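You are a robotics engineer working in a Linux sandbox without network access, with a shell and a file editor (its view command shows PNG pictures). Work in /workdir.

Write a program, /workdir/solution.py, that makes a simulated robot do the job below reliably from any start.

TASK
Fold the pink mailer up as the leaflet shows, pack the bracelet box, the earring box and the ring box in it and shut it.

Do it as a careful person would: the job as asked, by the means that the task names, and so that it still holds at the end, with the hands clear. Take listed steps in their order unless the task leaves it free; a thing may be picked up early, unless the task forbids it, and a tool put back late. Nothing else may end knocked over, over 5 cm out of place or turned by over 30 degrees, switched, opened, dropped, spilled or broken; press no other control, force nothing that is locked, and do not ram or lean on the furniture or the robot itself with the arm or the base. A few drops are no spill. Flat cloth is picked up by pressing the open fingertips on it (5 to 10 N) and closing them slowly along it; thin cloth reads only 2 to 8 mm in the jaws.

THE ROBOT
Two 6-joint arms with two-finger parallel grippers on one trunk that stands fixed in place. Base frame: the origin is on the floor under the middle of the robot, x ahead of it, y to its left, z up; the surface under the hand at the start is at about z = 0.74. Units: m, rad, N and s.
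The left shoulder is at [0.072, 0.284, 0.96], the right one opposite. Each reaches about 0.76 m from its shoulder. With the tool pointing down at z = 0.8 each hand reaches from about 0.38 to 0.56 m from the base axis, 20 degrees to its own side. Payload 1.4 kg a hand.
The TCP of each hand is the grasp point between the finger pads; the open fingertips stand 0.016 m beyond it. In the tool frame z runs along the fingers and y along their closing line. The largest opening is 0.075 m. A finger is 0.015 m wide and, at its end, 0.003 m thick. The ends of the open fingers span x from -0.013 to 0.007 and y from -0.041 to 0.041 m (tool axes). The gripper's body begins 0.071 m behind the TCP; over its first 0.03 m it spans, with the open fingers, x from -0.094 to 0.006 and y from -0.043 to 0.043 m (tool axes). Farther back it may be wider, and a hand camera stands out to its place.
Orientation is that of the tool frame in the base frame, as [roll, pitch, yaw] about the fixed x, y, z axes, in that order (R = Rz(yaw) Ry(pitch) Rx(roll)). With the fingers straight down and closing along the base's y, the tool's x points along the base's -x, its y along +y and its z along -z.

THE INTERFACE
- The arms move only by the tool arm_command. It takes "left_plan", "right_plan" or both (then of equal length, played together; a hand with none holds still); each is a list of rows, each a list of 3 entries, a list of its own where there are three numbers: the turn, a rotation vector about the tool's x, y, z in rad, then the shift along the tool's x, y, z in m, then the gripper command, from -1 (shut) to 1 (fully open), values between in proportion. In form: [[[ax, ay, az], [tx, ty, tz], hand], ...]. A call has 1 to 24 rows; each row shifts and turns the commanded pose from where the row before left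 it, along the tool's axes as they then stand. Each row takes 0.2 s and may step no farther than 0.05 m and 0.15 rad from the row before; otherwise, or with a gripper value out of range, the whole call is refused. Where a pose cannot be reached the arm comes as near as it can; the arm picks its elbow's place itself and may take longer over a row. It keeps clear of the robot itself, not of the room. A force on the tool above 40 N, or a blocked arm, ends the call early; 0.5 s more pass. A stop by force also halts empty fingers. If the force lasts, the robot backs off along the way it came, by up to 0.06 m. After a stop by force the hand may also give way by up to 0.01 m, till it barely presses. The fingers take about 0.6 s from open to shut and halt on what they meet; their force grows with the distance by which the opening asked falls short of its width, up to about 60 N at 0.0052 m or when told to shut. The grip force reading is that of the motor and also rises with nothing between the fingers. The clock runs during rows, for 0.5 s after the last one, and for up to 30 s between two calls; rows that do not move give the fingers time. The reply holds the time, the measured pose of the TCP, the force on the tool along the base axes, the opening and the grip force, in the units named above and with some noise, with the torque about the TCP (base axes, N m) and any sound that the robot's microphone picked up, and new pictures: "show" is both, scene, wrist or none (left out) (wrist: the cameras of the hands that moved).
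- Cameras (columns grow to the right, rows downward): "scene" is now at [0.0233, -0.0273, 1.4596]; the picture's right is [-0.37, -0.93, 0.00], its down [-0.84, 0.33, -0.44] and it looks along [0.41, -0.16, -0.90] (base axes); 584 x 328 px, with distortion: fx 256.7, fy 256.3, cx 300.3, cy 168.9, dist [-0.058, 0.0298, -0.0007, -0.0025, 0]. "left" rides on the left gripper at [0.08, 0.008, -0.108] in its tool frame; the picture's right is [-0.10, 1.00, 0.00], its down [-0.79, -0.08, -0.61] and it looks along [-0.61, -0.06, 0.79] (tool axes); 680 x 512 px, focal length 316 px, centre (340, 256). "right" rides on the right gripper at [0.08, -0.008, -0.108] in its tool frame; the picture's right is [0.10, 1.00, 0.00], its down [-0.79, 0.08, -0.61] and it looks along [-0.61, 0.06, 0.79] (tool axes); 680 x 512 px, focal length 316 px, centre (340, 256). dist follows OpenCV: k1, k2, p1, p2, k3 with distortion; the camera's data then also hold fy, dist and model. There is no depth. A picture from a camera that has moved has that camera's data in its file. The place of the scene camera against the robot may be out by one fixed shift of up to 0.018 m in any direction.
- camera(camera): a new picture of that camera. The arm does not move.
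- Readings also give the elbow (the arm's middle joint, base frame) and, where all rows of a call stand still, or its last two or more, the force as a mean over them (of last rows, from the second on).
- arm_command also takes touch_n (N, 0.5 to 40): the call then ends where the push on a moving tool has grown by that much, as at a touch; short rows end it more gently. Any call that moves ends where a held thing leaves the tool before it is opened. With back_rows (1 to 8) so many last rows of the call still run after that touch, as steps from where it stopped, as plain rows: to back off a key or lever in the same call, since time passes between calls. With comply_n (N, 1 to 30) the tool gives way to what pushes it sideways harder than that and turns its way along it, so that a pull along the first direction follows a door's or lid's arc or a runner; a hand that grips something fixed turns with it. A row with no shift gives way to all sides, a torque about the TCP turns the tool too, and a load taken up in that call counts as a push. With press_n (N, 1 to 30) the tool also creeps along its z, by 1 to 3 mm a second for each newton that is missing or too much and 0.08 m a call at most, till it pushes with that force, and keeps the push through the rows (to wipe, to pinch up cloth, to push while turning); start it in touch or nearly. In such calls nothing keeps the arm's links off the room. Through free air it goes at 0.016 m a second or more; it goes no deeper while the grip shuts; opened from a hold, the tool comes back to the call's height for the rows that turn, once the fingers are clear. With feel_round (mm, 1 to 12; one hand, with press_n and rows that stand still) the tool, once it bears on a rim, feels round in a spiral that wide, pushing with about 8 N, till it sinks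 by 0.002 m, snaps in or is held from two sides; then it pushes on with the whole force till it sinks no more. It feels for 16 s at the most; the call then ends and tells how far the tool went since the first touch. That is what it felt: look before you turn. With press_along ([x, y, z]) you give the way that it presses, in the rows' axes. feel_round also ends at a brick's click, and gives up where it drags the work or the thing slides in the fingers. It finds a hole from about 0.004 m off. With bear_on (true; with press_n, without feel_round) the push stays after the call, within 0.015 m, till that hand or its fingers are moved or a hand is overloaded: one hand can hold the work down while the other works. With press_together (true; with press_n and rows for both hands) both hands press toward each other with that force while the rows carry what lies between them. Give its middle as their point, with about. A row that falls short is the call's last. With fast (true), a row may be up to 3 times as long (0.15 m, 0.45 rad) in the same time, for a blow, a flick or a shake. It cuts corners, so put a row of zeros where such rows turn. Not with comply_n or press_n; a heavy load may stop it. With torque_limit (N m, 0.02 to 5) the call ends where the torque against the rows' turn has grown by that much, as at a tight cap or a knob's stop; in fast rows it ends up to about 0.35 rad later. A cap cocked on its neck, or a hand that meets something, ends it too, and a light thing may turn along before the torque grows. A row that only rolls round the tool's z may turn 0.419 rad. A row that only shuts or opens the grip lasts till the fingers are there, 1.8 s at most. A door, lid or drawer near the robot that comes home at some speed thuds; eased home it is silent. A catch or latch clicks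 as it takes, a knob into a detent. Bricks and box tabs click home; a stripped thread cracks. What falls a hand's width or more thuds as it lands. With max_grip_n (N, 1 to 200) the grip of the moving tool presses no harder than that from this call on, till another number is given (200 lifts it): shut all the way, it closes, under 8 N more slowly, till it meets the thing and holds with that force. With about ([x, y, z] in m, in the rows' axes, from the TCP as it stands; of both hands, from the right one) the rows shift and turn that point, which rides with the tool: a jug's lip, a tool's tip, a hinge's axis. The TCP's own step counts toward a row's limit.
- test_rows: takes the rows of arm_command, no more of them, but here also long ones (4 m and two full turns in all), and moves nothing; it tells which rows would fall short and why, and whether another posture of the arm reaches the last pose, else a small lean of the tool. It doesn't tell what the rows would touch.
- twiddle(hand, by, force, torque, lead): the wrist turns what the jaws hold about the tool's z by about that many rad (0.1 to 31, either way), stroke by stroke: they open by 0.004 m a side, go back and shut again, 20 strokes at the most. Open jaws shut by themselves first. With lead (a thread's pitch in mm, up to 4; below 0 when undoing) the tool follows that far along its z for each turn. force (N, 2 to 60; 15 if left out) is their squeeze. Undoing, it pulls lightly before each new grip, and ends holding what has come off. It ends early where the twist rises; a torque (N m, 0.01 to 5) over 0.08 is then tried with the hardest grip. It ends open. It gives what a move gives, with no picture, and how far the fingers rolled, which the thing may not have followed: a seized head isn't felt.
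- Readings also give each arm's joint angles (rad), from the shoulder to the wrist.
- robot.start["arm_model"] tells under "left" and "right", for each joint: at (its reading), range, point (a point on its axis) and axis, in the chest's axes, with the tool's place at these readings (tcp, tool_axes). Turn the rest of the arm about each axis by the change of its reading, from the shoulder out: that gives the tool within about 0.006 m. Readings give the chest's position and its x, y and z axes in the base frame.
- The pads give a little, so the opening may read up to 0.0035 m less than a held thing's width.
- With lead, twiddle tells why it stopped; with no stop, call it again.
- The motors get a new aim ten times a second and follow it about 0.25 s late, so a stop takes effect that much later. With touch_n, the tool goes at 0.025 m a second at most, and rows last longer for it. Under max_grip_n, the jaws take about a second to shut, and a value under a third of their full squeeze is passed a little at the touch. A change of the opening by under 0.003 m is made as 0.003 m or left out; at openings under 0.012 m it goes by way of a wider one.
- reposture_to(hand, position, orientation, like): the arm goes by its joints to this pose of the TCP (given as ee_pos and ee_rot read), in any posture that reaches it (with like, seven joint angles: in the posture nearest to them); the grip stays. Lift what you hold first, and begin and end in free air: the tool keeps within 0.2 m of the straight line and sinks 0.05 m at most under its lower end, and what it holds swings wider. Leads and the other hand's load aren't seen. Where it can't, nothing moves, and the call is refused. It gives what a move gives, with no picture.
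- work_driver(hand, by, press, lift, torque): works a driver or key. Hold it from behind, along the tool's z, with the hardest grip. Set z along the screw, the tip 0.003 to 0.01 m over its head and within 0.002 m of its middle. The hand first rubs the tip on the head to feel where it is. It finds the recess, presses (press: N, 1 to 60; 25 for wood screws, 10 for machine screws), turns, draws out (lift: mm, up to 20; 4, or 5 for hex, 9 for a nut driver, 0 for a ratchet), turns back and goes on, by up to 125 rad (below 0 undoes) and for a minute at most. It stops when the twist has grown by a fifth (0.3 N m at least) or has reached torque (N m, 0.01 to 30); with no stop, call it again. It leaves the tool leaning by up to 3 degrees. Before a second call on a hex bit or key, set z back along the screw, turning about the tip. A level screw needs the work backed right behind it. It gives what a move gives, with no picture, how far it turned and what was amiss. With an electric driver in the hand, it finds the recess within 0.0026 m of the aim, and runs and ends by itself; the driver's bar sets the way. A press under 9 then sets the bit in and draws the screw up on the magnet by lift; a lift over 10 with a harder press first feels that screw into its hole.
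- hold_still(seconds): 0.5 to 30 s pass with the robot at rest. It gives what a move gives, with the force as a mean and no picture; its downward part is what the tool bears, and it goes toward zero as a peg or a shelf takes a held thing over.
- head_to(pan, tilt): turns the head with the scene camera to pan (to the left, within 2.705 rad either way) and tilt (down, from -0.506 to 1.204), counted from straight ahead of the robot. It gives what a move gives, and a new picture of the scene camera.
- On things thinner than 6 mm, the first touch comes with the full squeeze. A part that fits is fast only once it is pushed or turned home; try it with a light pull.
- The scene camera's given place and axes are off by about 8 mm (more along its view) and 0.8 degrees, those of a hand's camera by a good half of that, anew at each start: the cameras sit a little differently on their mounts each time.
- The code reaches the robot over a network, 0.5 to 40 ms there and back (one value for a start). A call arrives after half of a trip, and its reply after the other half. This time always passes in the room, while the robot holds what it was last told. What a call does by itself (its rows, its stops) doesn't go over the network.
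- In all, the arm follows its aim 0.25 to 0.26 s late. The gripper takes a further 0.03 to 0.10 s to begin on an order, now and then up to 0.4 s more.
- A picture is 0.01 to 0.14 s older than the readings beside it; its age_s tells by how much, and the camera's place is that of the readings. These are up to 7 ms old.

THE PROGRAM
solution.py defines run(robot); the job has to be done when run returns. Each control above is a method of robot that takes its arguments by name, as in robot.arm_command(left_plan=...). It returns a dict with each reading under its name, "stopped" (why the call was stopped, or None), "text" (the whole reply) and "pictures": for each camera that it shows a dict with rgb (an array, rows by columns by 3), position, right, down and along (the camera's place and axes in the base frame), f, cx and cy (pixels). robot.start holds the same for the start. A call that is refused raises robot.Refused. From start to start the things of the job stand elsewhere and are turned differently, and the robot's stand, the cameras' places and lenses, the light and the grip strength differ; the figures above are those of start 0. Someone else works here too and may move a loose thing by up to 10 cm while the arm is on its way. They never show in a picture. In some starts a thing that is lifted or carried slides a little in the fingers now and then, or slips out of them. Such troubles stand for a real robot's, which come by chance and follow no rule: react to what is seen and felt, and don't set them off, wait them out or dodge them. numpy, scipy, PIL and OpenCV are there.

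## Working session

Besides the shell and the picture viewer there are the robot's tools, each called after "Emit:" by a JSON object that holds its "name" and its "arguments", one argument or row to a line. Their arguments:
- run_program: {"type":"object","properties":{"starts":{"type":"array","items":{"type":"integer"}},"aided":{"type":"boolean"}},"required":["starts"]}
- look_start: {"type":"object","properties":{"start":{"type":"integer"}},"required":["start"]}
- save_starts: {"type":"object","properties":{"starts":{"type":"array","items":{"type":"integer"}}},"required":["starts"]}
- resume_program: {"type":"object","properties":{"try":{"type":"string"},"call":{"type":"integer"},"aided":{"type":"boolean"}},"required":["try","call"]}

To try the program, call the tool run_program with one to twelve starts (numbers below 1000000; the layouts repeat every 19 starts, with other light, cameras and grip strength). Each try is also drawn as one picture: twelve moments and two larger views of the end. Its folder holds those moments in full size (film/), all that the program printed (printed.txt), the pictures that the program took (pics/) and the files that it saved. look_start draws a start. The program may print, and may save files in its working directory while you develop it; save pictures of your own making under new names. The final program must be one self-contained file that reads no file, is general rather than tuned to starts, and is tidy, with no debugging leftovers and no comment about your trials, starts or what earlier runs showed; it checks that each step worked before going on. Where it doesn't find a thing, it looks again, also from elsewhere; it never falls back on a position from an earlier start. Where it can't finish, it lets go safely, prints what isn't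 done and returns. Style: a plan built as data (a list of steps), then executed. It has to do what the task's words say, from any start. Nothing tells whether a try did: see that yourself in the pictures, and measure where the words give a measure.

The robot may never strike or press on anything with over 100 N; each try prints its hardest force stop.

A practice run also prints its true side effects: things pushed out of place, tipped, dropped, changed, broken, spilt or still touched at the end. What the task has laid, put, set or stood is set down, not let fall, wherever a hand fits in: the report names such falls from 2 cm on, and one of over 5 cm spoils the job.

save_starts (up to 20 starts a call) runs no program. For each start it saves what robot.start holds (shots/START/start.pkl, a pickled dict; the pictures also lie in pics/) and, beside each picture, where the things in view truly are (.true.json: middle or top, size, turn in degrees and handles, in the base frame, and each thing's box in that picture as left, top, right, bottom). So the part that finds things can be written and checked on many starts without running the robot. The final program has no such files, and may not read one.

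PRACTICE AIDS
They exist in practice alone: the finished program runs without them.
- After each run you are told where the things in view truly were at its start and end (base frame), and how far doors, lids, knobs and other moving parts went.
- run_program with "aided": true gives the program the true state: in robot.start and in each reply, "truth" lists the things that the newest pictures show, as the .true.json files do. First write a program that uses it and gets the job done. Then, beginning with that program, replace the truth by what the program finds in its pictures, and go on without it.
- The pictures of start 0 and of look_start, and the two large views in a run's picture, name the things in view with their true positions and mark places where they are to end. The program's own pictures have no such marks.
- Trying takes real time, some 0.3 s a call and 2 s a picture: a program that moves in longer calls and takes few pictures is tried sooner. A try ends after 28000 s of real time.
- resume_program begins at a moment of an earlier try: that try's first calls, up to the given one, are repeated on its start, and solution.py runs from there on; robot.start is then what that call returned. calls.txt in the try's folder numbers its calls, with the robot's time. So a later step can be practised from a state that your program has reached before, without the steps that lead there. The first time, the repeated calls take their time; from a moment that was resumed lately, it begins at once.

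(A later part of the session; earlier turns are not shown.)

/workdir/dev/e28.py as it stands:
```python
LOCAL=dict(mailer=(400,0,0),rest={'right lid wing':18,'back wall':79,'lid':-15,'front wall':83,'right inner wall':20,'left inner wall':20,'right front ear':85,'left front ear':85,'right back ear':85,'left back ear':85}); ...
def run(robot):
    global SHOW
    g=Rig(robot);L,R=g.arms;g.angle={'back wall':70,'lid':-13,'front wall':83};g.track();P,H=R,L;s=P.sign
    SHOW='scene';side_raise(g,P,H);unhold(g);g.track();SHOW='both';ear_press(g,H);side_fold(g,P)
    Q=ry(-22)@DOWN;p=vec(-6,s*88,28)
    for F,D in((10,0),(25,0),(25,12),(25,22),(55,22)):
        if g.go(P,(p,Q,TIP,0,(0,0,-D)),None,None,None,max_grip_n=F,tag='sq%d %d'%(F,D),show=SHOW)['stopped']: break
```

```bash
cd /workdir/dev; ./mk.py e28.py 051_start13 245; cat core.py; cat mk.py loc.py
```

```text
051_start13 245
import cv2
import numpy as np
from scipy.ndimage import map_coordinates
from scipy.optimize import least_squares
from scipy.spatial.transform import Rotation

TABLE = 740.0
CARD = 3.0
DOWN = np.diag([-1.0, 1.0, -1.0])
UP = np.array([0.0, 0.0, 1.0])
JOINTS = [0, 1, 3, 4, 5, 6]


class Trouble(Exception):
    """A step could not be finished."""


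# ---------------------------------------------------------------- geometry

def vec(*values):
    return np.array(values, float)


def unit(v):
    return v / (np.linalg.norm(v, axis=-1, keepdims=True) + 1e-12)


def turn(axis, degrees):
    """Rotation matrix about a unit axis."""
    x, y, z = axis
    k = np.array([[0, -z, y], [z, 0, -x], [-y, x, 0]], float)
    a = np.radians(degrees)
    return np.eye(3) + np.sin(a) * k + (1 - np.cos(a)) * k @ k


def rx(degrees):
    return turn((1, 0, 0), degrees)


def ry(degrees):
    return turn((0, 1, 0), degrees)


def rz(degrees):
    return turn((0, 0, 1), degrees)


def exp_rot(v):
    """Rotation matrix of a rotation vector in degrees."""
    size = np.linalg.norm(v)
    return turn(v / size, size) if size > 1e-9 else np.eye(3)


def log_rot(rot):
    """Rotation vector, in degrees, of a rotation matrix."""
    return np.degrees(Rotation.from_matrix(rot).as_rotvec())


class Pose:
    """A rigid frame: its origin and its axes."""

    def __init__(self, at, rot):
        self.at, self.rot = np.array(at, float), rot

    def __matmul__(self, other):
        if isinstance(other, Pose):
            return Pose(self.at + self.rot @ other.at, self.rot @ other.rot)
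        return np.asarray(other, float) @ self.rot.T + self.at

    def inverse(self):
        return Pose(-self.rot.T @ self.at, self.rot.T)

    def shifted(self, by):
        return Pose(self.at + by, self.rot)

    def nudged(self, change):
        return Pose(self.at + change[:3], exp_rot(change[3:6]) @ self.rot)

    def change_to(self, other):
        return np.r_[other.at - self.at, log_rot(other.rot @ self.rot.T)]


def on_table(x, y, yaw):
    return Pose((x, y, TABLE), rz(yaw))


# ---------------------------------------------------------------- pictures

class View:
    """One picture, with the camera's place and what the pixels look like."""

    def __init__(self, picture):
        axes = np.c_[picture['right'], picture['down'], picture['along']]
        self.given = Pose(1000 * np.array(picture['position']), Rotation.from_matrix(axes).as_matrix())
        self.pose = self.given
        self.focal = vec(picture['f'], picture.get('fy', picture['f']))
        self.centre = vec(picture['cx'], picture['cy']) - 0.5
        self.dist = np.array(picture.get('dist', np.zeros(5)), float)
        self.rgb = cv2.GaussianBlur(np.asarray(picture['rgb'], np.float32), (0, 0), 0.6)
        logs = np.log(self.rgb + 6)
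        self.pink = logs[..., 0] + logs[..., 2] - 2 * logs[..., 1]
        self.light = self.rgb.mean(2)

    def project(self, points, pose=None):
        pose = pose or self.pose
        c = (points - pose.at) @ pose.rot
        x, y = (c[:, :2] / np.maximum(c[:, 2:], 1.0)).T
        k1, k2, p1, p2, k3 = self.dist
        r = np.minimum(x * x + y * y, 3.0)
        s = 1 + k1 * r + k2 * r ** 2 + k3 * r ** 3
        return self.centre + self.focal * np.c_[x * s + 2 * p1 * x * y + p2 * (r + 2 * x * x),
                                                y * s + 2 * p2 * x * y + p1 * (r + 2 * y * y)]


def sample(image, pixels):
    return map_coordinates(image, [pixels[..., 1], pixels[..., 0]], order=1, cval=np.nan)


# ---------------------------------------------------------------- the flat blank

OUTLINE = [[(-116.8, 12), (-116.8, 89)], [(-114.4, 95), (-112.5, 117.3), (-98.9, 141.5), (-62, 141.5)],
           [(-57.6, 144), (-57.6, 154)], [(-53.7, 156), (-50.7, 218.5)], [(-49, 218.8), (-41, 218.8)],
           [(-17, 218.8), (17, 218.8)], [(41, 218.8), (49, 218.8)], [(50.7, 218.5), (53.7, 156)],
           [(57.6, 154), (57.6, 144)], [(62, 141.5), (98.9, 141.5), (112.7, 117.3), (114.4, 95)],
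           [(122.2, 94.4), (129.3, 105.7), (140.4, 116.5), (153.6, 126.1), (165.8, 133.2), (201.6, 133.3), (219.7, 82.5)],
           [(230, 77), (261.3, 77), (270.6, 73.6), (277.1, 67.7), (281.1, 58.6), (281.1, 0)]]


def outline_points(step=4.0):
    points, normals = [], []
    for line in OUTLINE:
        for a, b in zip(np.array(line, float), np.array(line[1:], float)):
            count = max(1, int(np.linalg.norm(b - a) / step))
            dx, dy = unit(b - a)
            for s in (np.arange(count) + 0.5) / count:
                x, y = a + s * (b - a)
                points += [(x, y, CARD), (x, -y, CARD)]
                normals += [(-dy, dx, 0), (-dy, -dx, 0)]
    return np.array(points), np.array(normals)


def pink_edges(view, pixels, normals, reach):
    """Where pink ends along each normal, within reach pixels: (found, offsets)."""
    steps = np.arange(-reach - 8, reach + 9)
    spots = pixels[:, None] + steps[None, :, None] * normals[:, None]
    pink, light = sample(view.pink, spots), sample(view.light, spots)
    middle = np.arange(8, 9 + 2 * reach)

    def mean(values, first, last):
        return sum(values[:, middle + j] for j in range(first, last + 1)) / (last - first + 1)

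    inside = mean(pink, -4, -2)
    fall = mean(pink, -2, -1) - mean(pink, 1, 2)
    likely = (inside > 0.2) & (inside - mean(pink, 5, 8) > 0.25) & (mean(light, 5, 8) > 0.6 * mean(light, -4, -2))
    score = np.where(likely, fall, -1) - 0.002 * np.abs(steps[middle])
    best, rows = score.argmax(1), np.arange(len(pixels))
    found = (score[rows, best] > 0.08) & (best > 0) & (best < 2 * reach)
    a, b, c = (fall[rows, np.clip(best, 1, 2 * reach - 1) + j] for j in (-1, 0, 1))
    return found, best - reach + np.clip(np.nan_to_num(0.5 * (a - c) / (a - 2 * b + c - 1e-9)), -0.7, 0.7)


def camera_from_blank(view, guess, reaches=(40, 30, 20, 12, 6, 4, 3, 3)):
    """The camera's pose in the flat blank's frame and how well it is known, or None."""
    points, outward = outline_points()
    pose = guess
    for reach in reaches:
        pixels = view.project(points, pose)
        along = view.project(points + np.cross(outward, UP), pose) - pixels
        normals = unit(np.c_[along[:, 1], -along[:, 0]])
        normals *= np.sign(((view.project(points + outward, pose) - pixels) * normals).sum(1))[:, None]
        found, offsets = pink_edges(view, pixels, normals, reach)
        if found.sum() < 40:
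            return None
        seen, normals = (pixels + offsets[:, None] * normals)[found], normals[found]

        def misfit(change):
            gaps = ((view.project(points[found], pose.nudged(change)) - seen) * normals).sum(1)
            return np.r_[gaps, reach * change * np.repeat([0.02, 0.035], 3)]

        fit = least_squares(misfit, np.zeros(6), loss='cauchy', f_scale=max(0.5, reach / 5),
                            x_scale=np.repeat([3, 0.6], 3), max_nfev=15)
        pose = pose.nudged(fit.x)
    if np.median(np.abs(fit.fun[:-6])) > 0.45:
        return None
    return pose, np.linalg.inv(fit.jac.T @ fit.jac)


def find_fingertips(view, expected):
    """The pixels of the two fingertips, which are dark and point up the picture."""
    tips = []
    for u, v in expected.astype(int) - 30:
        patch = cv2.resize(view.light[v:v + 60, u:u + 60], None, fx=4, fy=4, interpolation=cv2.INTER_CUBIC)
        level = np.percentile(patch, (3, 65)).mean()
        _, labels, stats, _ = cv2.connectedComponentsWithStats((patch < level).astype(np.uint8))
        rows, columns = np.nonzero(labels == 1 + stats[1:, 4].argmax())
        tips.append((u + (columns[rows < rows.min() + 10].mean() + 0.5) / 4 - 0.5, v + rows.min() / 4 - 0.5))
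    return np.array(tips)


# ---------------------------------------------------------------- the arms

class Arm:
    """One arm: its kinematics, the errors of its readings, and the pose it was last told."""

    MASSES = vec(0, 1.2, 1.0, 0.45, 0.4, 0.7)
    SAG = vec(0, 0.04, 0.11, 0.53, 0.25, -0.6)
    SPREAD = vec(0.5, 0.7, 0.4, 4, 4, 4, 20, 20, 10, 4, 4, 5, 0.4, 0.4, 0.3)

    def __init__(self, side, start):
        model = start['arm_model'][side]
        chest = Pose(1000 * np.array(start['chest position']), np.array(start['chest axes'], float).T)
        self.side, self.sign = side, 1 if side == 'left' else -1
        self.zero = np.degrees(model['at'])[JOINTS]
        self.limits = np.degrees(model['range'])[JOINTS]
        self.points = chest @ (1000 * np.array(model['point'])[JOINTS])
        self.axes = unit(np.array(model['axis'])[JOINTS] @ chest.rot.T)
        tool_axes = Rotation.from_matrix(np.array(model['tool_axes']).T).as_matrix()
        self.tool = chest @ Pose(1000 * np.array(model['tcp']), tool_axes)
        self.errors = np.zeros(15)
        self.take(start)
        self.told, self.opening = self.read, 75.0
        self.mount = self.read.inverse() @ View(start['pictures'][side]).given

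    def take(self, reply):
        rot = Rotation.from_euler('xyz', reply[self.side + '_ee_rot']).as_matrix()
        self.read = Pose(1000 * np.array(reply[self.side + '_ee_pos']), rot)
        self.joints = np.degrees(reply[self.side + '_joint angles'])[JOINTS]
        self.width = 1000 * reply[self.side + '_width']
        self.force = np.array(reply[self.side + '_wrist_force'])
        self.torque = np.array(reply[self.side + '_torque'])

    def chain(self, joints):
        """The tool's pose by the book, with each joint's point and axis."""
        frame, points, axes = Pose((0, 0, 0), np.eye(3)), [], []
        for point, axis, angle in zip(self.points, self.axes, joints - self.zero):
            points.append(frame @ point)
            axes.append(frame.rot @ axis)
            rot = turn(axis, angle)
            frame = frame @ Pose(point - rot @ point, rot)
        return frame @ self.tool, np.array(points), np.array(axes)

    def corrected(self, read, joints, errors=None):
        """Where the tool truly is when it reads so."""
        errors = self.errors if errors is None else errors
        book, points, axes = self.chain(joints)
        centres = np.r_[(points[:4] + points[1:5]) / 2, [points[5], book @ (-40, 0, -100)]]
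        weights = np.cumsum(self.MASSES[::-1])[::-1]
        moments = np.cumsum((self.MASSES[:, None] * centres)[::-1], 0)[::-1] - weights[:, None] * points
        torques = -9.81e-3 * (moments[:, 1] * axes[:, 0] - moments[:, 0] * axes[:, 1])
        bent = self.chain(joints + errors[:6] + self.SAG * torques)[0]
        return Pose(read.at + bent.at - book.at + errors[6:9], bent.rot @ book.rot.T @ read.rot)

    def camera(self, tool, errors=None):
        errors = self.errors if errors is None else errors
        return tool @ self.mount.nudged(errors[9:])

    @property
    def pose(self):
        return self.corrected(self.read, self.joints)

    def solve(self, goal, joints):
        """Joint readings that truly put the tool at goal, and the distance left."""
        for _ in range(40):
            book, points, axes = self.chain(joints)
            gap = self.corrected(book, joints).change_to(goal) * (1, 1, 1, 3, 3, 3)
            if np.linalg.norm(gap) < 0.05:
                break
            slope = np.r_[np.radians(np.cross(axes, book.at - points)).T, 3 * axes.T]
            step = slope.T @ np.linalg.solve(slope @ slope.T + 0.01 * np.eye(6), gap)
            joints = np.clip(joints + step * min(1, 20 / np.abs(step).max()), *self.limits.T)
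        return joints, np.linalg.norm(gap)

    def calibrate(self, sights, blank):
        """Fit the reading errors to sights of the flat blank and of the fingertips."""
        def misfit(errors):
            gaps = [errors / self.SPREAD]
            for view, read, joints, width, seen, spread, tips in sights:
                tool = self.corrected(read, joints, errors)
                gap = seen.change_to(blank.inverse() @ self.camera(tool, errors))
                gaps.append(np.linalg.solve(np.linalg.cholesky(spread + np.diag([0.8] * 3 + [0.03] * 3)), gap))
                gaps.append(1.5 * (view.project(fingertips(width), self.mount.nudged(errors[9:])) - tips).ravel())
            return np.concatenate(gaps)

        fit = least_squares(misfit, self.errors, loss='soft_l1', f_scale=2.0, x_scale=self.SPREAD, max_nfev=20)
        self.errors = fit.x
        return np.sqrt(np.mean(fit.fun ** 2))


def fingertips(width):
    """The corners of the two fingertips that the hand's camera sees, in the tool frame."""
    return np.array([(6.1, side * (width / 2 + 1.65), 15.5) for side in (1, -1)])
#!/usr/bin/env python3
# mk.py exp.py [run call]
import sys,glob,pickle,base64,re,py_compile
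src=open('core.py').read()+open('panels.py').read()+open('devlib.py').read()+open('folds.py').read()
state='STATE=None\nBASE=0\n'
if len(sys.argv)>2:
    d=sorted(glob.glob('/workdir/runs/'+sys.argv[2]+'*'))[-1];n=int(sys.argv[3])
    log=pickle.load(open(d+'/log.pkl','rb'));base=int(re.search(r'^BASE=(\d+)',open(d+'/solution.py').read(),re.M).group(1))
    st=log[n-base-1]['state']
    src=src.replace("""[Arm(k,robot.start) for k in('left','right')] if STATE is None else pickle.loads(base64.b64decode(STATE))[0]""","""[revive(d) for d in pickle.loads(base64.b64decode(STATE))[0]]""").replace("s.mailer=pickle.loads(base64.b64decode(STATE))[1]","s.mailer=Pose(**pickle.loads(base64.b64decode(STATE))[1])")
    state='STATE=%r\nBASE=%d\ndef revive(d):\n    a=Arm.__new__(Arm);a.__dict__={k:(Pose(**v) if isinstance(v,dict) else v) for k,v in d.items()};return a\n'%(base64.b64encode(pickle.dumps(st)),n)
    print(d.split('/')[-1],n)
open('../solution.py','w').write(src+state+open(sys.argv[1]).read());py_compile.compile('../solution.py',doraise=True)
#!/usr/bin/env python3
# loc.py exp.py [key=value ...]: run an experiment on my own model
import sys,os,time,numpy as np
from sim import *
src=open('core.py').read()+open('panels.py').read()+open('devlib.py').read()+open('folds.py').read()+'STATE=None\nBASE=0\n'+open(sys.argv[1]).read()
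G={};exec(compile(src,'exp','exec'),G);G['Arm'].SAG=np.zeros(6)
kw=dict(G.get('LOCAL',{}));views=G.get('VIEWS',((200,30),))
for a in sys.argv[2:]:
    k,v=a.split('=',1)
    if k.isupper(): G[k]=eval(v)
    else: kw[k]=eval(v)
os.chdir('/tmp');t=time.time();r=Sim(**kw)
try: G['run'](r)
finally:
    if r.shots: r.picture(G.get('VIEWS',views))
    print('end',G['angles'](r.reply()),'sim %.0fs real %.0fs'%(r.d.time,time.time()-t))
```

Emit:
{"name": "resume_program", "arguments": {
  "try": "051_start13",
  "call": 245,
  "aided": true
}}

```text
start 13: the program ran to its end; ended at 539 s after 20 calls; force stops 0; side effects: order box right side is still touched; order box right inner is still touched; order box left back ear is still touched; picture: runs/052_start13/film.png
truly, at the start (base frame, m): pink mailer middle [0.421, 0.005, 0.741], turned -97.0 degrees; bracelet box middle [0.419, -0.299, 0.749], turned 132.0 degrees; pink mailer inside top [0.425, 0.005, 0.743], turned -97.0 degrees; earring box middle [0.318, -0.262, 0.749], turned -94.0 degrees; ring box middle [0.395, 0.36, 0.75], turned -80.0 degrees; pink mailer left front ear middle [0.35, 0.129, 0.741], turned to -0.0 degrees (shut 90.0, open 0.0); pink mailer right wall top middle [0.403, -0.152, 0.741], turned to 0.0 degrees (shut 90.0, open 0.0); pink mailer right inner wall middle [0.399, -0.185, 0.741], turned to 0.0 degrees (shut 90.0, open 0.0); pink mailer right outer wall middle [0.407, -0.118, 0.741], turned to -0.0 degrees (shut 90.0, open 0.0); pink mailer right front ear middle [0.323, -0.099, 0.741], turned to -0.0 degrees (shut 90.0, open 0.0); pink mailer front wall middle [0.335, 0.015, 0.741], turned to 0.0 degrees (shut 90.0, open 0.0); pink mailer left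 outer wall middle [0.436, 0.128, 0.741], turned to -0.0 degrees (shut 90.0, open 0.0); pink mailer left wall top middle [0.44, 0.162, 0.741], turned to 0.0 degrees (shut 90.0, open 0.0); pink mailer right back ear middle [0.493, -0.119, 0.741], turned to 0.0 degrees (shut 90.0, open 0.0); pink mailer left inner wall middle [0.444, 0.195, 0.741], turned to 0.0 degrees (shut 90.0, open 0.0); pink mailer left back ear middle [0.52, 0.109, 0.741], turned to 0.0 degrees (shut 90.0, open 0.0)
truly, at the end (base frame, m): pink mailer middle [0.412, -0.017, 0.741], turned -85.0 degrees; bracelet box middle [0.419, -0.299, 0.749], turned 132.0 degrees; pink mailer inside top [0.416, -0.017, 0.743], turned -85.0 degrees; earring box middle [0.318, -0.271, 0.749], turned -106.0 degrees; ring box middle [0.395, 0.36, 0.75], turned -80.0 degrees; pink mailer right inner wall middle [0.42, -0.103, 0.776], turned to 119.5 degrees (shut 90.0, open 0.0); pink mailer right outer wall middle [0.42, -0.11, 0.772], turned to 90.4 degrees (shut 90.0, open 0.0); pink mailer right wall top middle [0.42, -0.106, 0.804], turned to 60.1 degrees (shut 90.0, open 0.0); pink mailer right front ear middle [0.385, -0.11, 0.774], turned to 89.9 degrees (shut 90.0, open 0.0); pink mailer left back ear middle [0.434, 0.075, 0.77], turned to 92.3 degrees (shut 90.0, open 0.0); pink mailer right back ear middle [0.451, -0.104, 0.77], turned to 89.9 degrees (shut 90.0, open 0.0); pink mailer left lid wing middle [0.471, 0.094, 0.856], turned to -0.7 degrees (shut 90.0, open 0.0); pink mailer left front ear middle [0.367, 0.071, 0.774], turned to 85.2 degrees (shut 90.0, open 0.0); pink mailer left outer wall middle [0.4, 0.107, 0.742], turned to 0.0 degrees (shut 90.0, open 0.0); pink mailer back wall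 middle [0.467, -0.012, 0.772], turned to 91.4 degrees (shut 90.0, open 0.0); pink mailer lid middle [0.481, -0.01, 0.856], turned to -16.6 degrees (shut 90.0, open 0.0)
truly, parts that move: pink mailer left front ear turns from 90 (shut) to 0 (open) degrees: -0 at the start, -10.5 to 143.8 on the way, 85.2 at the end; pink mailer right wall top turns from 90 (shut) to 0 (open) degrees: 0 at the start, 0 to 60.1 on the way, 60.1 at the end; pink mailer right inner wall turns from 90 (shut) to 0 (open) degrees: 0 at the start, 0 to 131 on the way, 119.5 at the end; pink mailer right outer wall turns from 90 (shut) to 0 (open) degrees: -0 at the start, -0.1 to 92.2 on the way, 90.4 at the end; pink mailer right front ear turns from 90 (shut) to 0 (open) degrees: -0 at the start, -10.5 to 144.2 on the way, 89.9 at the end; pink mailer front wall turns from 90 (shut) to 0 (open) degrees: 0 at the start, 0 to 140 on the way, 82.3 at the end; pink mailer left outer wall turns from 90 (shut) to 0 (open) degrees: -0 at the start, -0.1 to 2.2 on the way, 0 at the end; pink mailer left wall top turns from 90 (shut) to 0 (open) degrees: 0 at the start, 0 to 5.8 on the way, 0.9 at the end
246 look Lbe=85 Lfe=85 Li=20 Rbe=85 Rfe=86 Ri=20 Rw=19 M411,-18,742 5 t0
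248 hold l(-10,39,3) e(-5,4,-4) F(0,2,13) w0   
249 at r(-8,-209,4) e(-2,1,-1) F(5,-2,-3) w0 Lbe=85 Lfe=85 Li=20 Rfe=86 Ri=20 b=69 f=83 M411,-18,741 5 t0  
250 to105 r(-8,-116,104) e(-2,2,0) F(2,-2,0) w38 Lbe=85 Lfe=85 Rbe=85 Rfe=86 Ri=40 Ro=58 Rt=10 b=69 f=83 M411,-18,741 5 t0  
251 to170 r(-9,-51,78) e(-3,-3,-2) F(-1,-3,5) w67 Lbe=85 Lfe=85 Rbe=96 Rfe=106 Ri=53 Ro=92 Rt=24 b=69 f=83 M411,-18,741 5 t0  
254 look Lbe=85 Lfe=85 Rbe=96 Rfe=105 Ri=53 Ro=92 Rt=24 b=69 f=82 M411,-17,741 5 t0
256 over l(53,73,76) e(0,-1,2) F(-1,0,2) w0 Lbe=85 Lfe=85 Rbe=96 Rfe=104 Ri=54 Ro=92 Rt=24 b=69 lid=-16 M412,-17,741 5 t0  
257 load l(25,72,55) e(-8,2,-7) F(0,2,10) w0 Lbe=91 Lfe=85 Rbe=90 Rfe=90 Ri=55 Ro=90 Rt=25 Rw=8 b=91 M412,-17,741 5 t0  
258 hold l(25,72,54) e(-8,2,-8) F(1,2,14) w0   
259 to205 r(-8,-52,53) e(-2,-2,-1) F(-3,-1,2) w49 Lbe=91 Lfe=85 Rbe=90 Rfe=90 Ri=92 Ro=90 Rt=24 b=92 f=82 M412,-17,741 5 t0  
260 to236 r(-6,-66,35) e(0,-2,0) F(3,2,1) w32 Lbe=92 Lfe=85 Rbe=90 Rfe=90 Ri=124 Ro=90 Rt=24 b=92 f=82 M412,-17,741 5 t0  
261 sq10 0 r(-5,-84,30) e(1,4,2) F(1,1,4) w21 Lbe=92 Lfe=85 Rbe=90 Rfe=90 Ri=131 Ro=90 Rt=28 b=92 f=82 M412,-17,741 5 t0  
262 sq25 0 r(-5,-87,29) e(1,1,1) F(4,1,2) w12 Lbe=92 Lfe=85 Rbe=90 Rfe=90 Ri=126 Ro=90 Rt=46 b=92 f=82 M412,-17,741 5 t0  
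263 sq25 12 r(-8,-89,25) e(-2,-1,-3) F(1,0,19) w8 Lbe=92 Lfe=85 Rbe=90 Rfe=90 Ri=122 Ro=90 Rt=58 b=92 lid=-17 M412,-17,741 5 t0  
264 sq25 22 r(-13,-92,19) e(-7,-4,-9) F(1,1,26) w8 Lbe=92 Lfe=85 Rbe=90 Rfe=90 Ri=120 Ro=90 Rt=60 b=91 lid=-17 M412,-17,741 5 t0  
265 sq55 22 r(-13,-92,19) e(-7,-4,-9) F(1,1,26) w8 Lbe=92 Lfe=85 Rbe=90 Rfe=90 Ri=120 Ro=90 Rt=60 b=91 lid=-17 M412,-17,741 5 t0
```

```bash
cd /workdir/dev; ls ../runs/052_start13 ../runs/052_start13/pics ../runs/052_start13/film; cat mont.py; cat crop.py
```

```text
../runs/052_start13:
calls.txt
film
film.png
log.pkl
pics
printed.txt
solution.py

../runs/052_start13/film:
00_256s.png
01_284s.png
02_342s.png
03_388s.png
04_458s.png
05_498s.png
06_512s.png
07_517s.png
08_530s.png
09_534s.png
10_538s.png
11_539s.png

../runs/052_start13/pics:
299_scene.json
299_scene.png
300_scene.json
300_scene.png
303_scene.json
303_scene.png
304_scene.json
304_scene.png
305_scene.json
305_scene.png
308_scene.json
308_scene.png
310_left.json
310_left.png
310_scene.json
310_scene.png
311_left.json
311_left.png
311_scene.json
311_scene.png
313_right.json
313_right.png
313_scene.json
313_scene.png
314_right.json
314_right.png
314_scene.json
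314_scene.png
315_right.json
315_right.png
315_scene.json
315_scene.png
316_right.json
316_right.png
316_scene.json
316_scene.png
317_right.json
317_right.png
317_scene.json
317_scene.png
318_right.json
318_right.png
318_scene.json
318_scene.png
319_right.json
319_right.png
319_scene.json
319_scene.png
import sys,glob
from PIL import Image, ImageDraw
# usage: mont.py run cols scale name1 name2 ...   (wrist pictures are turned 180 deg)
run=sorted(glob.glob('/workdir/runs/'+sys.argv[1]+'*'))[-1]; cols=int(sys.argv[2]); sc=float(sys.argv[3])
fs=[]
for n in sys.argv[4:]: fs+=sorted(glob.glob(run+'/pics/'+n+'*.png'))
ims=[]
for f in fs:
    im=Image.open(f).convert('RGB')
    if 'scene' not in f: im=im.rotate(180)
    im=im.resize((int(im.width*sc),int(im.height*sc)),Image.LANCZOS)
    ImageDraw.Draw(im).text((3,3),f.split('/')[-1][:-4],fill=(255,255,0)); ims.append(im)
W=max(i.width for i in ims);H=max(i.height for i in ims)
out=Image.new('RGB',(W*min(cols,len(ims)),H*((len(ims)+cols-1)//cols)))
for k,i in enumerate(ims): out.paste(i,((k%cols)*W,(k//cols)*H))
out.save('/tmp/a.png'); print(out.size)
import sys,glob
from PIL import Image, ImageDraw
# usage: crop.py run cols scale x0 y0 x1 y1 names...
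run=sorted(glob.glob('/workdir/runs/'+sys.argv[1]+'*'))[-1]; cols=int(sys.argv[2]); sc=float(sys.argv[3]); box=tuple(map(int,sys.argv[4:8]))
fs=[]
for n in sys.argv[8:]: fs+=sorted(glob.glob(run+'/pics/'+n+'*.png'))
ims=[]
for f in fs:
    im=Image.open(f).convert('RGB')
    if 'scene' not in f: im=im.rotate(180)
    im=im.crop(box)
    im=im.resize((int(im.width*sc),int(im.height*sc)),Image.LANCZOS)
    ImageDraw.Draw(im).text((3,3),f.split('/')[-1][:-4],fill=(255,255,0)); ims.append(im)
W=max(i.width for i in ims);H=max(i.height for i in ims)
out=Image.new('RGB',(W*min(cols,len(ims)),H*((len(ims)+cols-1)//cols)))
for k,i in enumerate(ims): out.paste(i,((k%cols)*W,(k//cols)*H))
out.save('/tmp/a.png'); print(out.size)
```

View /workdir/runs/052_start13/film.png

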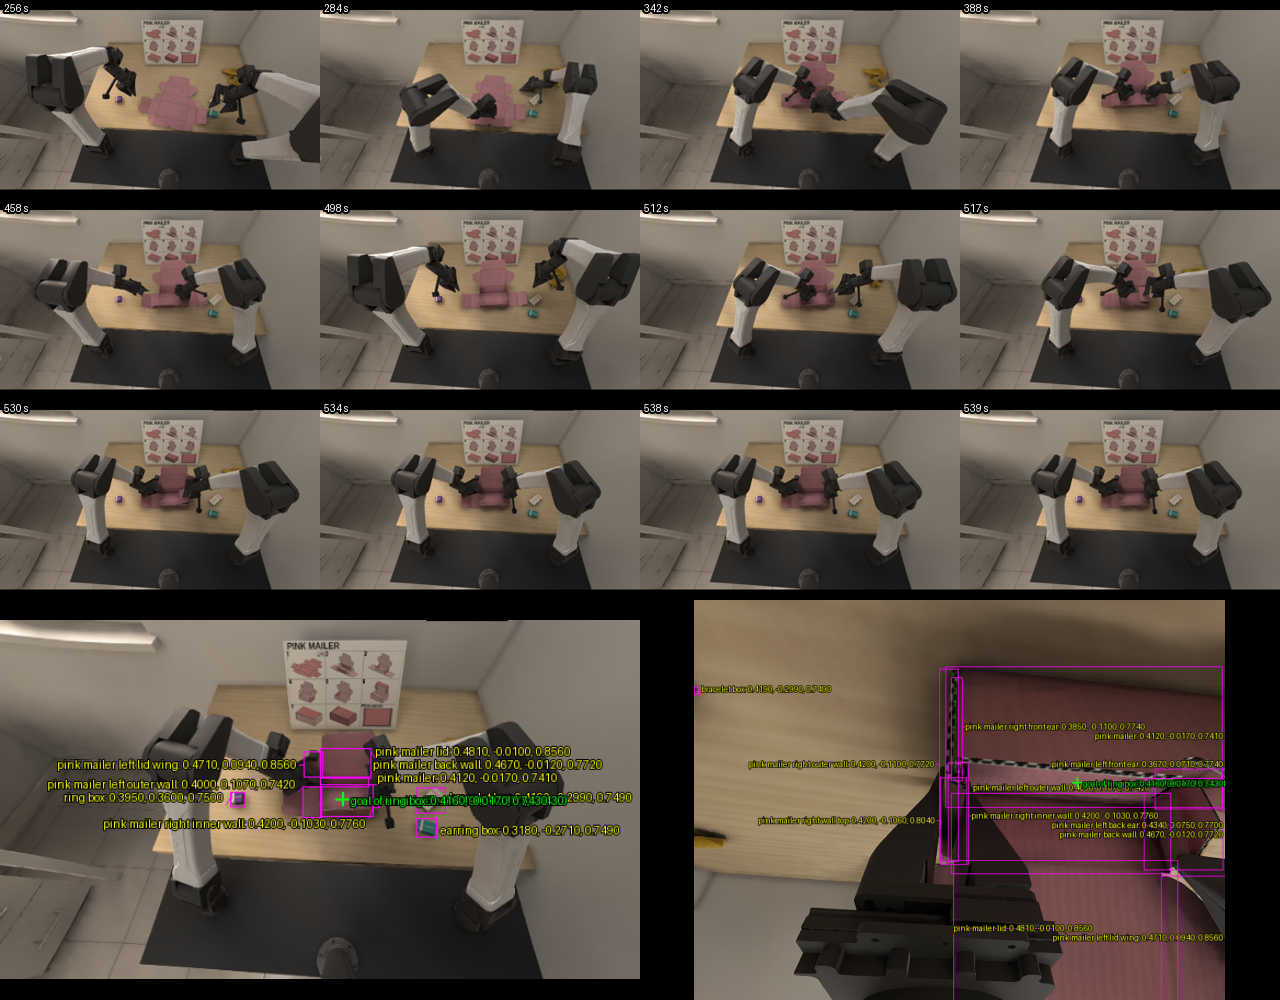

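```bash
cd /workdir/dev; python3 mont.py 052 2 0.9 313_right 314_right 315_right 317_right
```

```text
(1224, 920)
```

View /tmp/a.png

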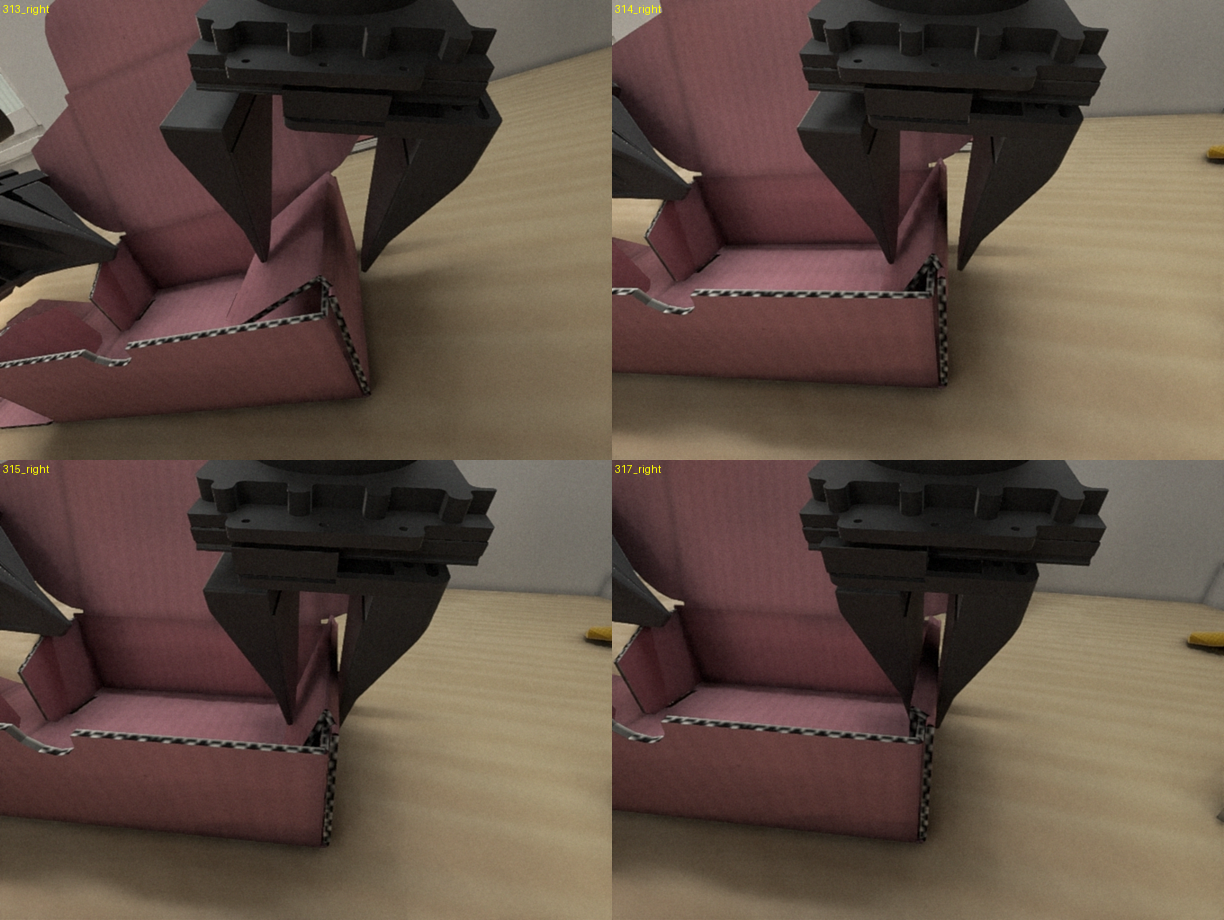

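```bash
cd /workdir/dev; cat sim.py; cat flt f2
```

```text
# my own rough model of the robot and the blank, for planning
import mujoco,pickle,numpy as np,cv2
from scipy.spatial import ConvexHull
from scipy.spatial.transform import Rotation as Rot
import core; from core import *
exec(open('/workdir/dev/panels.py').read())
S=lambda a:' '.join('%.6g'%v for v in np.ravel(a))
def box(x0,x1,y0,y1,z0,z1): return np.array([(x,y,z) for x in(x0,x1) for y in(y0,y1) for z in(z0,z1)],float)
def rod(a,b,r):
    d=unit(b-a);u=unit(np.cross(d,(.3,.5,.8)));v=np.cross(d,u);t=np.linspace(0,2*np.pi,10)[:-1]
    ring=r*(np.outer(np.cos(t),u)+np.outer(np.sin(t),v));return np.r_[a+ring,b+ring]
def sl(z,x0,x1,t): return [(x,y,z) for x in(x0,x1) for y in(0,t)]
FING=[np.array(sl(16,-6,6,3)+sl(4,-13,6.5,5),float),np.array(sl(4,-13,6.5,5)+sl(-25,-41,7,12),float),np.array(sl(-25,-41,7,12)+sl(-45,-74,7,22)+sl(-62,-94,7,22),float)]
STIFF={'front wall':20,'back wall':20,'lid':18,'tuck flap':17,'ear':6.0,'wing':11,'wall top':19}
PARTS=('body','motor','cam','wrist','wrist2','p1','m1','p2','m2')
class Refused(Exception): pass
class Sim:
    Refused=Refused
    def __init__(s,mailer=(380,0,0),rest={},muf=.8,muc=.5,err=0,seed=0,latched=(),neg=-170,boxes=(),upper={},top=14.5,hard=.03):
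        STIFF['wall top']=top;s.hard=hard
        st=pickle.load(open('/workdir/shots/13/start.pkl','rb'));s.start=st;s.rng=np.random.default_rng(seed);s.err=err
        core.Arm.SAG=np.zeros(6);s.arms={k:Arm(k,st) for k in('left','right')};meshes=[];s.shapes={}
        def geom(name,v,fr,col,ct=1,ca=1,mass=0,pr=0):
            meshes.append(f'<mesh name="{name}" vertex="{S(v/1e3)}"/>');s.shapes[name]=(v,ConvexHull(v).simplices,col)
            return f'<geom name="{name}" type="mesh" mesh="{name}" friction="{fr} .002 0" contype="{ct}" conaffinity="{ca}" mass="{mass}" priority="{pr}"/>'
        W='';act='';eq=''
        for k,a in s.arms.items():
            K=k[0].upper();ct,ca=(2,5) if k=='left' else (4,3);P=a.points;T=a.tool;col=(200,160,120) if k=='left' else (120,180,120)
            G=lambda n,v,fr=.6:geom(K+n,v,fr,col,ct,ca,pr=2)
            cen=np.r_[(P[:4]+P[1:5])/2,[P[5],T@(-40,0,-100)]]
            for j in range(6):
                W+=f'<body name="{K}{j}" gravcomp="1"><inertial pos="{S(cen[j]/1e3)}" mass="{max(.2,a.MASSES[j])}" diaginertia=".002 .002 .002"/><joint name="{K}{j}" pos="{S(P[j]/1e3)}" axis="{S(a.axes[j])}" armature="{.03 if j<3 else .004}" damping="{(6,12,6,.9,.8,.4)[j]}" frictionloss="{(.3,.8,.35,.06,.05,.04)[j]}" solimpfriction=".99 .999 .001" solreffriction=".004 1"/>'
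                act+=f'<position joint="{K}{j}" kp="{(100,250,100,20,17,10)[j]}"/>'
                if j==1: W+=G('upper',rod(P[1],P[2],38))
                if j==2: W+=G('fore',rod(P[2]+(P[3]-P[2])*.1,P[3],35))
                if j==3: W+=G('wrist',rod(P[3]-a.axes[3]*35,P[3]+a.axes[3]*35,32))+G('wrist2',rod(P[4]-a.axes[4]*10,P[4]+a.axes[4]*70,30))
            W+=G('body',T@box(-94,6,-47,47,-85,-62))+G('motor',T@rod(vec(-44,0,-85),vec(-44,0,-195),28))+G('cam',T@(box(-21,21,-21,21,-21,21)@ry(-37).T+(88,8*a.sign,-118)))+G('bar',T@rod(vec(-20,0,-140),vec(80,0,-140),7))
            for n,g in(('p',1),('m',-1)):
                W+=f'<body name="{K}{n}" gravcomp="1"><inertial pos="{S(T@(0,0,-40)/1e3)}" mass=".1" diaginertia="1e-4 1e-4 1e-4"/><joint name="{K}{n}" type="slide" axis="{S(T.rot[:,1]*g)}" range="0 .0375" armature=".5" damping="60" solreflimit=".004 1"/>'
                W+=''.join(G(n+str(i),T@(f*(1,g,1)),muf) for i,f in enumerate(FING))+'</body>'
            act+=f'<position joint="{K}p" kp="40000" forcerange="-120 120"/>';eq+=f'<joint joint1="{K}p" joint2="{K}m" solref=".003 1" solimp=".99 .999 .001"/>'
            W+='</body>'*6
        def panel(n):
            par,c,u,o=PANELS[n];v=np.array([(x,y,z) for x,y in o for z in(0,3)]);area=ConvexHull(o).volume
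            if n.endswith('ear'): v[:,0]=np.sign(v[:,0])*np.maximum(abs(v[:,0]),60.2)
            k=next((v_ for k_,v_ in STIFF.items() if n.endswith(k_)),12.3)*.0573
            j='<freejoint/>' if not par else f'<joint name="{n}" pos="{S(c/1e3)}" axis="{S(np.cross(u,UP))}" stiffness="{k}" damping="{k*.012}" frictionloss="{k*.01}" solimpfriction=".9999 .9999 .001" solreffriction=".004 1" armature="5e-5" range="{np.radians(neg)} 3" solreflimit=".004 1"/>'
            return f'<body name="{n}">'+j+geom(n,v,muc,(190,150,240),mass=area*6e-7*(1.5 if not par else 1))+''.join(panel(m) for m in PANELS if PANELS[m][0]==n)+'</body>'
        W+=panel('base')+geom('table',box(180,900,-600,600,700,740),.65,(150,200,220),pr=1)
        for i,(sz,at) in enumerate(boxes): W+=f'<body pos="{S(np.array(at)/1e3)}"><freejoint/>'+geom('box%d'%i,box(*np.outer(sz,(-.5,.5)).ravel()),.5,(200,200,0),mass=.03)+'</body>'
        ex=""+"".join(f'<exclude body1="base" body2="{d} inner wall"/>' for d in('left','right'))
        s.m=m=mujoco.MjModel.from_xml_string(f'<mujoco><compiler angle="radian"/><option timestep=".001" integrator="implicitfast" cone="elliptic" impratio="10"/><default><geom solref=".003 1" solimp=".97 .995 .001"/></default><asset>{"".join(meshes)}</asset><worldbody>{W}</worldbody><contact>{ex}</contact><equality>{eq}</equality><actuator>{act}</actuator></mujoco>')
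        s.d=d=mujoco.MjData(m);s.d2=mujoco.MjData(m);s.names=[n for n in PANELS if n!='base'];s.hq=np.array([m.joint(n).qposadr[0] for n in s.names]);s.bq=m.jnt_qposadr[m.body('base').jntadr[0]]
        M=on_table(*mailer);d.qpos[s.bq:s.bq+7]=np.r_[M.at/1e3,Rot.from_matrix(M.rot).as_quat(scalar_first=True)]
        r0=np.array([rest.get(n,0) for n in s.names],float);d.qpos[s.hq]=np.radians(r0);s.hj=np.array([m.joint(n).id for n in s.names]);s.hd=m.jnt_dofadr[s.hj];s.k0=m.jnt_stiffness[s.hj].copy();s.c=np.where(r0>75,.65,.55);s.set=np.array([upper.get(n,r) for n,r in zip(s.names,r0)],float)/s.c;s.worn=abs(s.set);s.latched=set(latched);s.cmd={};s.shots=[];s.touch={};s.peak=np.zeros(len(s.hq));s.off={}
        for i,(k,a) in enumerate(s.arms.items()):
            q=a.solve(Pose((250,a.sign*380,976),DOWN),a.joints)[0];s.cmd[k]=[a.chain(q)[0],q,75.];s.off[k]=s.rng.normal(size=6)*err*vec(.12,.1,.12,.15,.15,.3)
            d.qpos[8*i:8*i+8]=np.r_[np.radians(q-a.zero+s.off[k]),.0375,.0375];d.ctrl[7*i:7*i+7]=d.qpos[8*i:8*i+7]
        s.run(300);s.start=dict(st,**s.reply(),local=s);s.start['pictures']=st['pictures'];s.touch={}
    def run(s,n,goal=None):
        m,d=s.m,s.d
        if goal is not None: d.ctrl[6::7]=np.where(goal[6::7]>d.qpos[6:16:8],np.maximum(d.ctrl[6::7],d.qpos[6:16:8]),d.ctrl[6::7])
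        c0=d.ctrl.copy();f=np.zeros(6)
        for i in range(0,n,10):
            if goal is not None:
                c=c0+(goal-c0)*(i+10)/n;c[6::7]=d.ctrl[6::7]+np.clip(goal[6::7]-d.ctrl[6::7],-.0007,.0007);d.ctrl[:]=c
            q=d.qpos[s.hq];y=.216;s.peak=np.maximum(s.peak,np.degrees(q))
            qd=np.degrees(q);s.set=np.where(qd-10.5>s.set,qd-10.5,np.where(qd+10.5<s.c*s.set*.5,(qd+10.5)/np.where(qd>-10.5,s.c*.5,1),s.set));s.worn=np.maximum(s.worn,abs(s.set));s.c=np.minimum(.65,s.c+.00012*((s.set>3)&(qd>s.set+5)))
            band=.6+.059*s.worn;kk=s.k0*(10.5+s.hard*s.worn)/(10.5+(1-s.c)*s.worn+2*band-1.2)
            m.qpos_spring[s.hq]=np.radians(s.c*s.set-np.sign(s.set)*(band-.6));m.jnt_stiffness[s.hj]=kk;m.dof_frictionloss[s.hd]=kk*np.radians(band)
            for side in('left','right'):
                ix=[s.names.index(side+n) for n in(' outer wall',' wall top',' inner wall')]
                if q[ix[1]]+q[ix[2]]>3.05 and q[ix[0]]>1.4 and q[ix[1]]>1.3: s.latched.add(side)
                if side in s.latched:
                    m.qpos_spring[s.hq[ix]]=np.pi/2
                    for j in ix: m.joint(s.names[j]).stiffness=6;m.joint(s.names[j]).damping=.1
            mujoco.mj_step(m,d,10)
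            if i%50==0:
                for j in range(d.ncon):
                    a,b=sorted((m.geom(d.contact[j].geom1).name,m.geom(d.contact[j].geom2).name))
                    if a=='table' or b=='table' and a[0] not in 'LR': continue
                    mujoco.mj_contactForce(m,d,j,f)
                    if f[0]>.3: s.touch[a,b]=max(s.touch.get((a,b),0),f[0])
    def reply(s):
        d=s.d;o=dict(stopped=None,text='',pictures={},time_s=d.time,dry2=1)
        for i,(k,a) in enumerate(s.arms.items()):
            q=np.degrees(d.qpos[8*i:8*i+6])+a.zero-s.off[k];T,P,A=a.chain(q);J=np.r_[np.cross(A,(T.at-P)/1e3).T,A.T]
            o.update({k+'_ee_pos':T.at/1e3,k+'_ee_rot':Rot.from_matrix(T.rot).as_euler('xyz'),k+'_joint angles':np.insert(np.radians(q),2,0),k+'_width':2*d.qpos[8*i+6],k+'_wrist_force':-np.linalg.solve(J.T,d.actuator_force[7*i:7*i+6])[:3],k+'_torque':-np.linalg.solve(J.T,d.actuator_force[7*i:7*i+6])[3:],k+'_grip_force':-d.actuator_force[7*i+6]/2})
        R=d.body('base').xmat.reshape(3,3)
        o['truth']=[dict(name='pink mailer',centre=d.body('base').xpos.copy(),yaw=np.degrees(np.arctan2(R[1,0],R[0,0]))-90,tilt=np.degrees(np.arccos(min(1,R[2,2]))))]+[dict(name='pink mailer '+n,now=np.degrees(d.qpos[j]),pivot=d.xanchor[s.m.joint(n).id].copy()) for n,j in zip(s.names,s.hq)]
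        return o
    def reposture_to(s,hand,position,orientation,like):
        T=Pose(1e3*np.array(position),Rot.from_euler('xyz',orientation).as_matrix());a=s.arms[hand];i=list(s.arms).index(hand);q=a.solve(T,s.cmd[hand][1])[0];s.cmd[hand][:2]=T,q
        goal=s.d.ctrl.copy();goal[7*i:7*i+6]=np.radians(q-a.zero+s.off[hand]);s.run(500,goal);return s.reply()
    bear={}
    def arm_command(s,show=None,max_grip_n=None,press_n=None,bear_on=False,**kw):
        s.bear={k:v for k,v in s.bear.items() if k+'_plan' not in kw}
        if press_n: s.bear.update({k:(press_n+2,s.cmd[k][0].rot@np.array(kw['press_along'])) for k in s.arms if k+'_plan' in kw})
        o=s.rows(show,max_grip_n,**kw)
        if press_n and not bear_on: s.bear={k:v for k,v in s.bear.items() if k+'_plan' not in kw}
        return o
    def rows(s,show,max_grip_n,**kw):
        n=max(len(kw.get(k+'_plan',[])) for k in s.arms);text=''
        for r in range(n):
            goal=s.d.ctrl.copy();shut=False
            for i,(k,a) in enumerate(s.arms.items()):
                if k in s.bear:
                    s.cmd[k][0]=s.cmd[k][0].shifted(s.bear[k][1]*np.clip(.2*(s.bear[k][0]+s.reply()[k+'_wrist_force']@s.bear[k][1]),-4,4));s.cmd[k][1]=a.solve(*s.cmd[k][:2])[0];goal[7*i:7*i+6]=np.radians(s.cmd[k][1]-a.zero+s.off[k])
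                if k+'_plan' in kw:
                    if max_grip_n: s.m.actuator_forcerange[7*i+6]=(-2*min(60,max_grip_n),120)
                    t,sh,g=kw[k+'_plan'][r];assert np.linalg.norm(t)<=.15 and np.linalg.norm(sh)<=.05
                    T=s.cmd[k][0]@Pose(1e3*np.array(sh),exp_rot(np.degrees(t)));q,e=a.solve(T,s.cmd[k][1]);w=(g+1)*37.5
                    shut|=w!=s.cmd[k][2] and np.linalg.norm(sh)<1e-5 and np.linalg.norm(t)<1e-4;s.cmd[k]=[T,q,w]
                    if e>2: text='out of reach'
                    goal[7*i:7*i+7]=np.r_[np.radians(q-a.zero+s.off[k]),(w if w else -5)/2e3]
            s.run(700 if shut else 200,goal)
            s.d2.qpos[:]=s.d.qpos;s.d2.qpos[:6]=goal[:6];s.d2.qpos[8:14]=goal[7:13];mujoco.mj_kinematics(s.m,s.d2)
            for nm,(v,_,_) in s.shapes.items():
                if nm[0] in'LR' and nm[1:] not in('upper','fore'):
                    b=s.d2.body(s.m.geom(nm).bodyid[0]);w=v@b.xmat.reshape(3,3).T+b.xpos*1e3;cam=nm[1:] in('cam','bar');w=w[w[:,2]<(845 if cam else 890)]
                    if len(w) and w[:,0].min()<(156 if cam else 184): s.touch[nm,'KEEP']=max(s.touch.get((nm,'KEEP'),0),(156 if cam else 184)-w[:,0].min())
            near=min((1e3*mujoco.mj_geomDistance(s.m,s.d2,s.m.geom('L'+a).id,s.m.geom('R'+b).id,.03,None) or 30,a,b) for a in PARTS for b in PARTS)
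            if near[0]<20: s.touch['L'+near[1],'R'+near[2]+'!']=max(s.touch.get(('L'+near[1],'R'+near[2]+'!'),0),20-near[0])
        s.run(400,goal);o=s.reply();o['text']=text
        if show: s.snap()
        return o
    def camera(s,camera): return s.reply()
    def hold_still(s,seconds): s.run(int(min(seconds,10)*1000));return s.reply()
    def head_to(s,**k): return s.reply()
    def contacts(s):
        ab=lambda n:n if n[0] in 'LR' else ''.join(w[0] for w in n.split()) if ' ' in n else n
        t=' '.join('%s~%s:%.0f'%(ab(a),ab(b),f) for (a,b),f in sorted(s.touch.items()));s.touch={};return t
    def snap(s,tag=''):
        tri=[];d=s.d
        for n,(v,fs,col) in s.shapes.items():
            if n in('table','plate') or n[1:] in('upper','fore','wrist','wrist2'): continue
            b=d.body(s.m.geom(n).bodyid[0]);w=v@b.xmat.reshape(3,3).T+b.xpos*1e3;tri+=[(w[f],col) for f in fs]
        s.shots.append((tri,d.body('base').xpos*1e3))
    def picture(s,views=((200,30),),size=230,span=380,cols=6):
        ims=[];c=s.shots[0][1]+(0,0,70)
        for i,(tri,_) in enumerate(s.shots):
            col_=[]
            for az,el in views:
                e=rz(az)@ry(-el)@vec(1,0,0);r=unit(np.cross(UP,e));R=np.array([r,np.cross(r,e),e]);im=np.full((size,size,3),235,np.uint8);zb=np.full((size,size),-1e9)
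                for w,col in tri:
                    p=(w-c)@R.T*size/span;p[:,:2]+=size/2;n=np.cross(p[1]-p[0],p[2]-p[0])
                    if abs(n[2])<1e-6: continue
                    mk=np.zeros((size,size),np.uint8);cv2.fillConvexPoly(mk,(p[:,:2]*16).astype(np.int32),1,shift=4);y,x=np.nonzero(mk)
                    z=np.clip(p[0,2]-(n[0]*(x-p[0,0])+n[1]*(y-p[0,1]))/n[2],p[:,2].min(),p[:,2].max());ok=z>zb[y,x];zb[y[ok],x[ok]]=z[ok]
                    im[y[ok],x[ok]]=np.array(col)*(.5+.5*abs(unit(n)@unit(vec(.4,-.6,.7))))
                col_.append(im)
            im=np.vstack(col_);cv2.putText(im,str(i),(3,14),0,.5,(0,0,0),1);ims.append(im)
        cols=min(cols,len(ims));ims+=[ims[0]*0]*(-len(ims)%cols)
        cv2.imwrite('/tmp/a.png',np.vstack([np.hstack(ims[i:i+cols]) for i in range(0,len(ims),cols)]))
#!/bin/bash
sed -E 's/ w-?0//g; s/[LR][pm]0~base:[0-9]*//g; s/ M[0-9,-]* -?[0-9]* t0/&/; s/  +/ /g' | cut -c1-${1:-230}
#!/bin/bash
sed 's/Rw=1. //; s/Li=[12]. //; s/ M4.* t0//; s/lid=-1. //; s/L[bf]e=[0-9]* //g; s/L[pm].~l.e:[0-9]* //g; s/r.e~row:[0-3] *//g' | ./flt ${1:-260}
```

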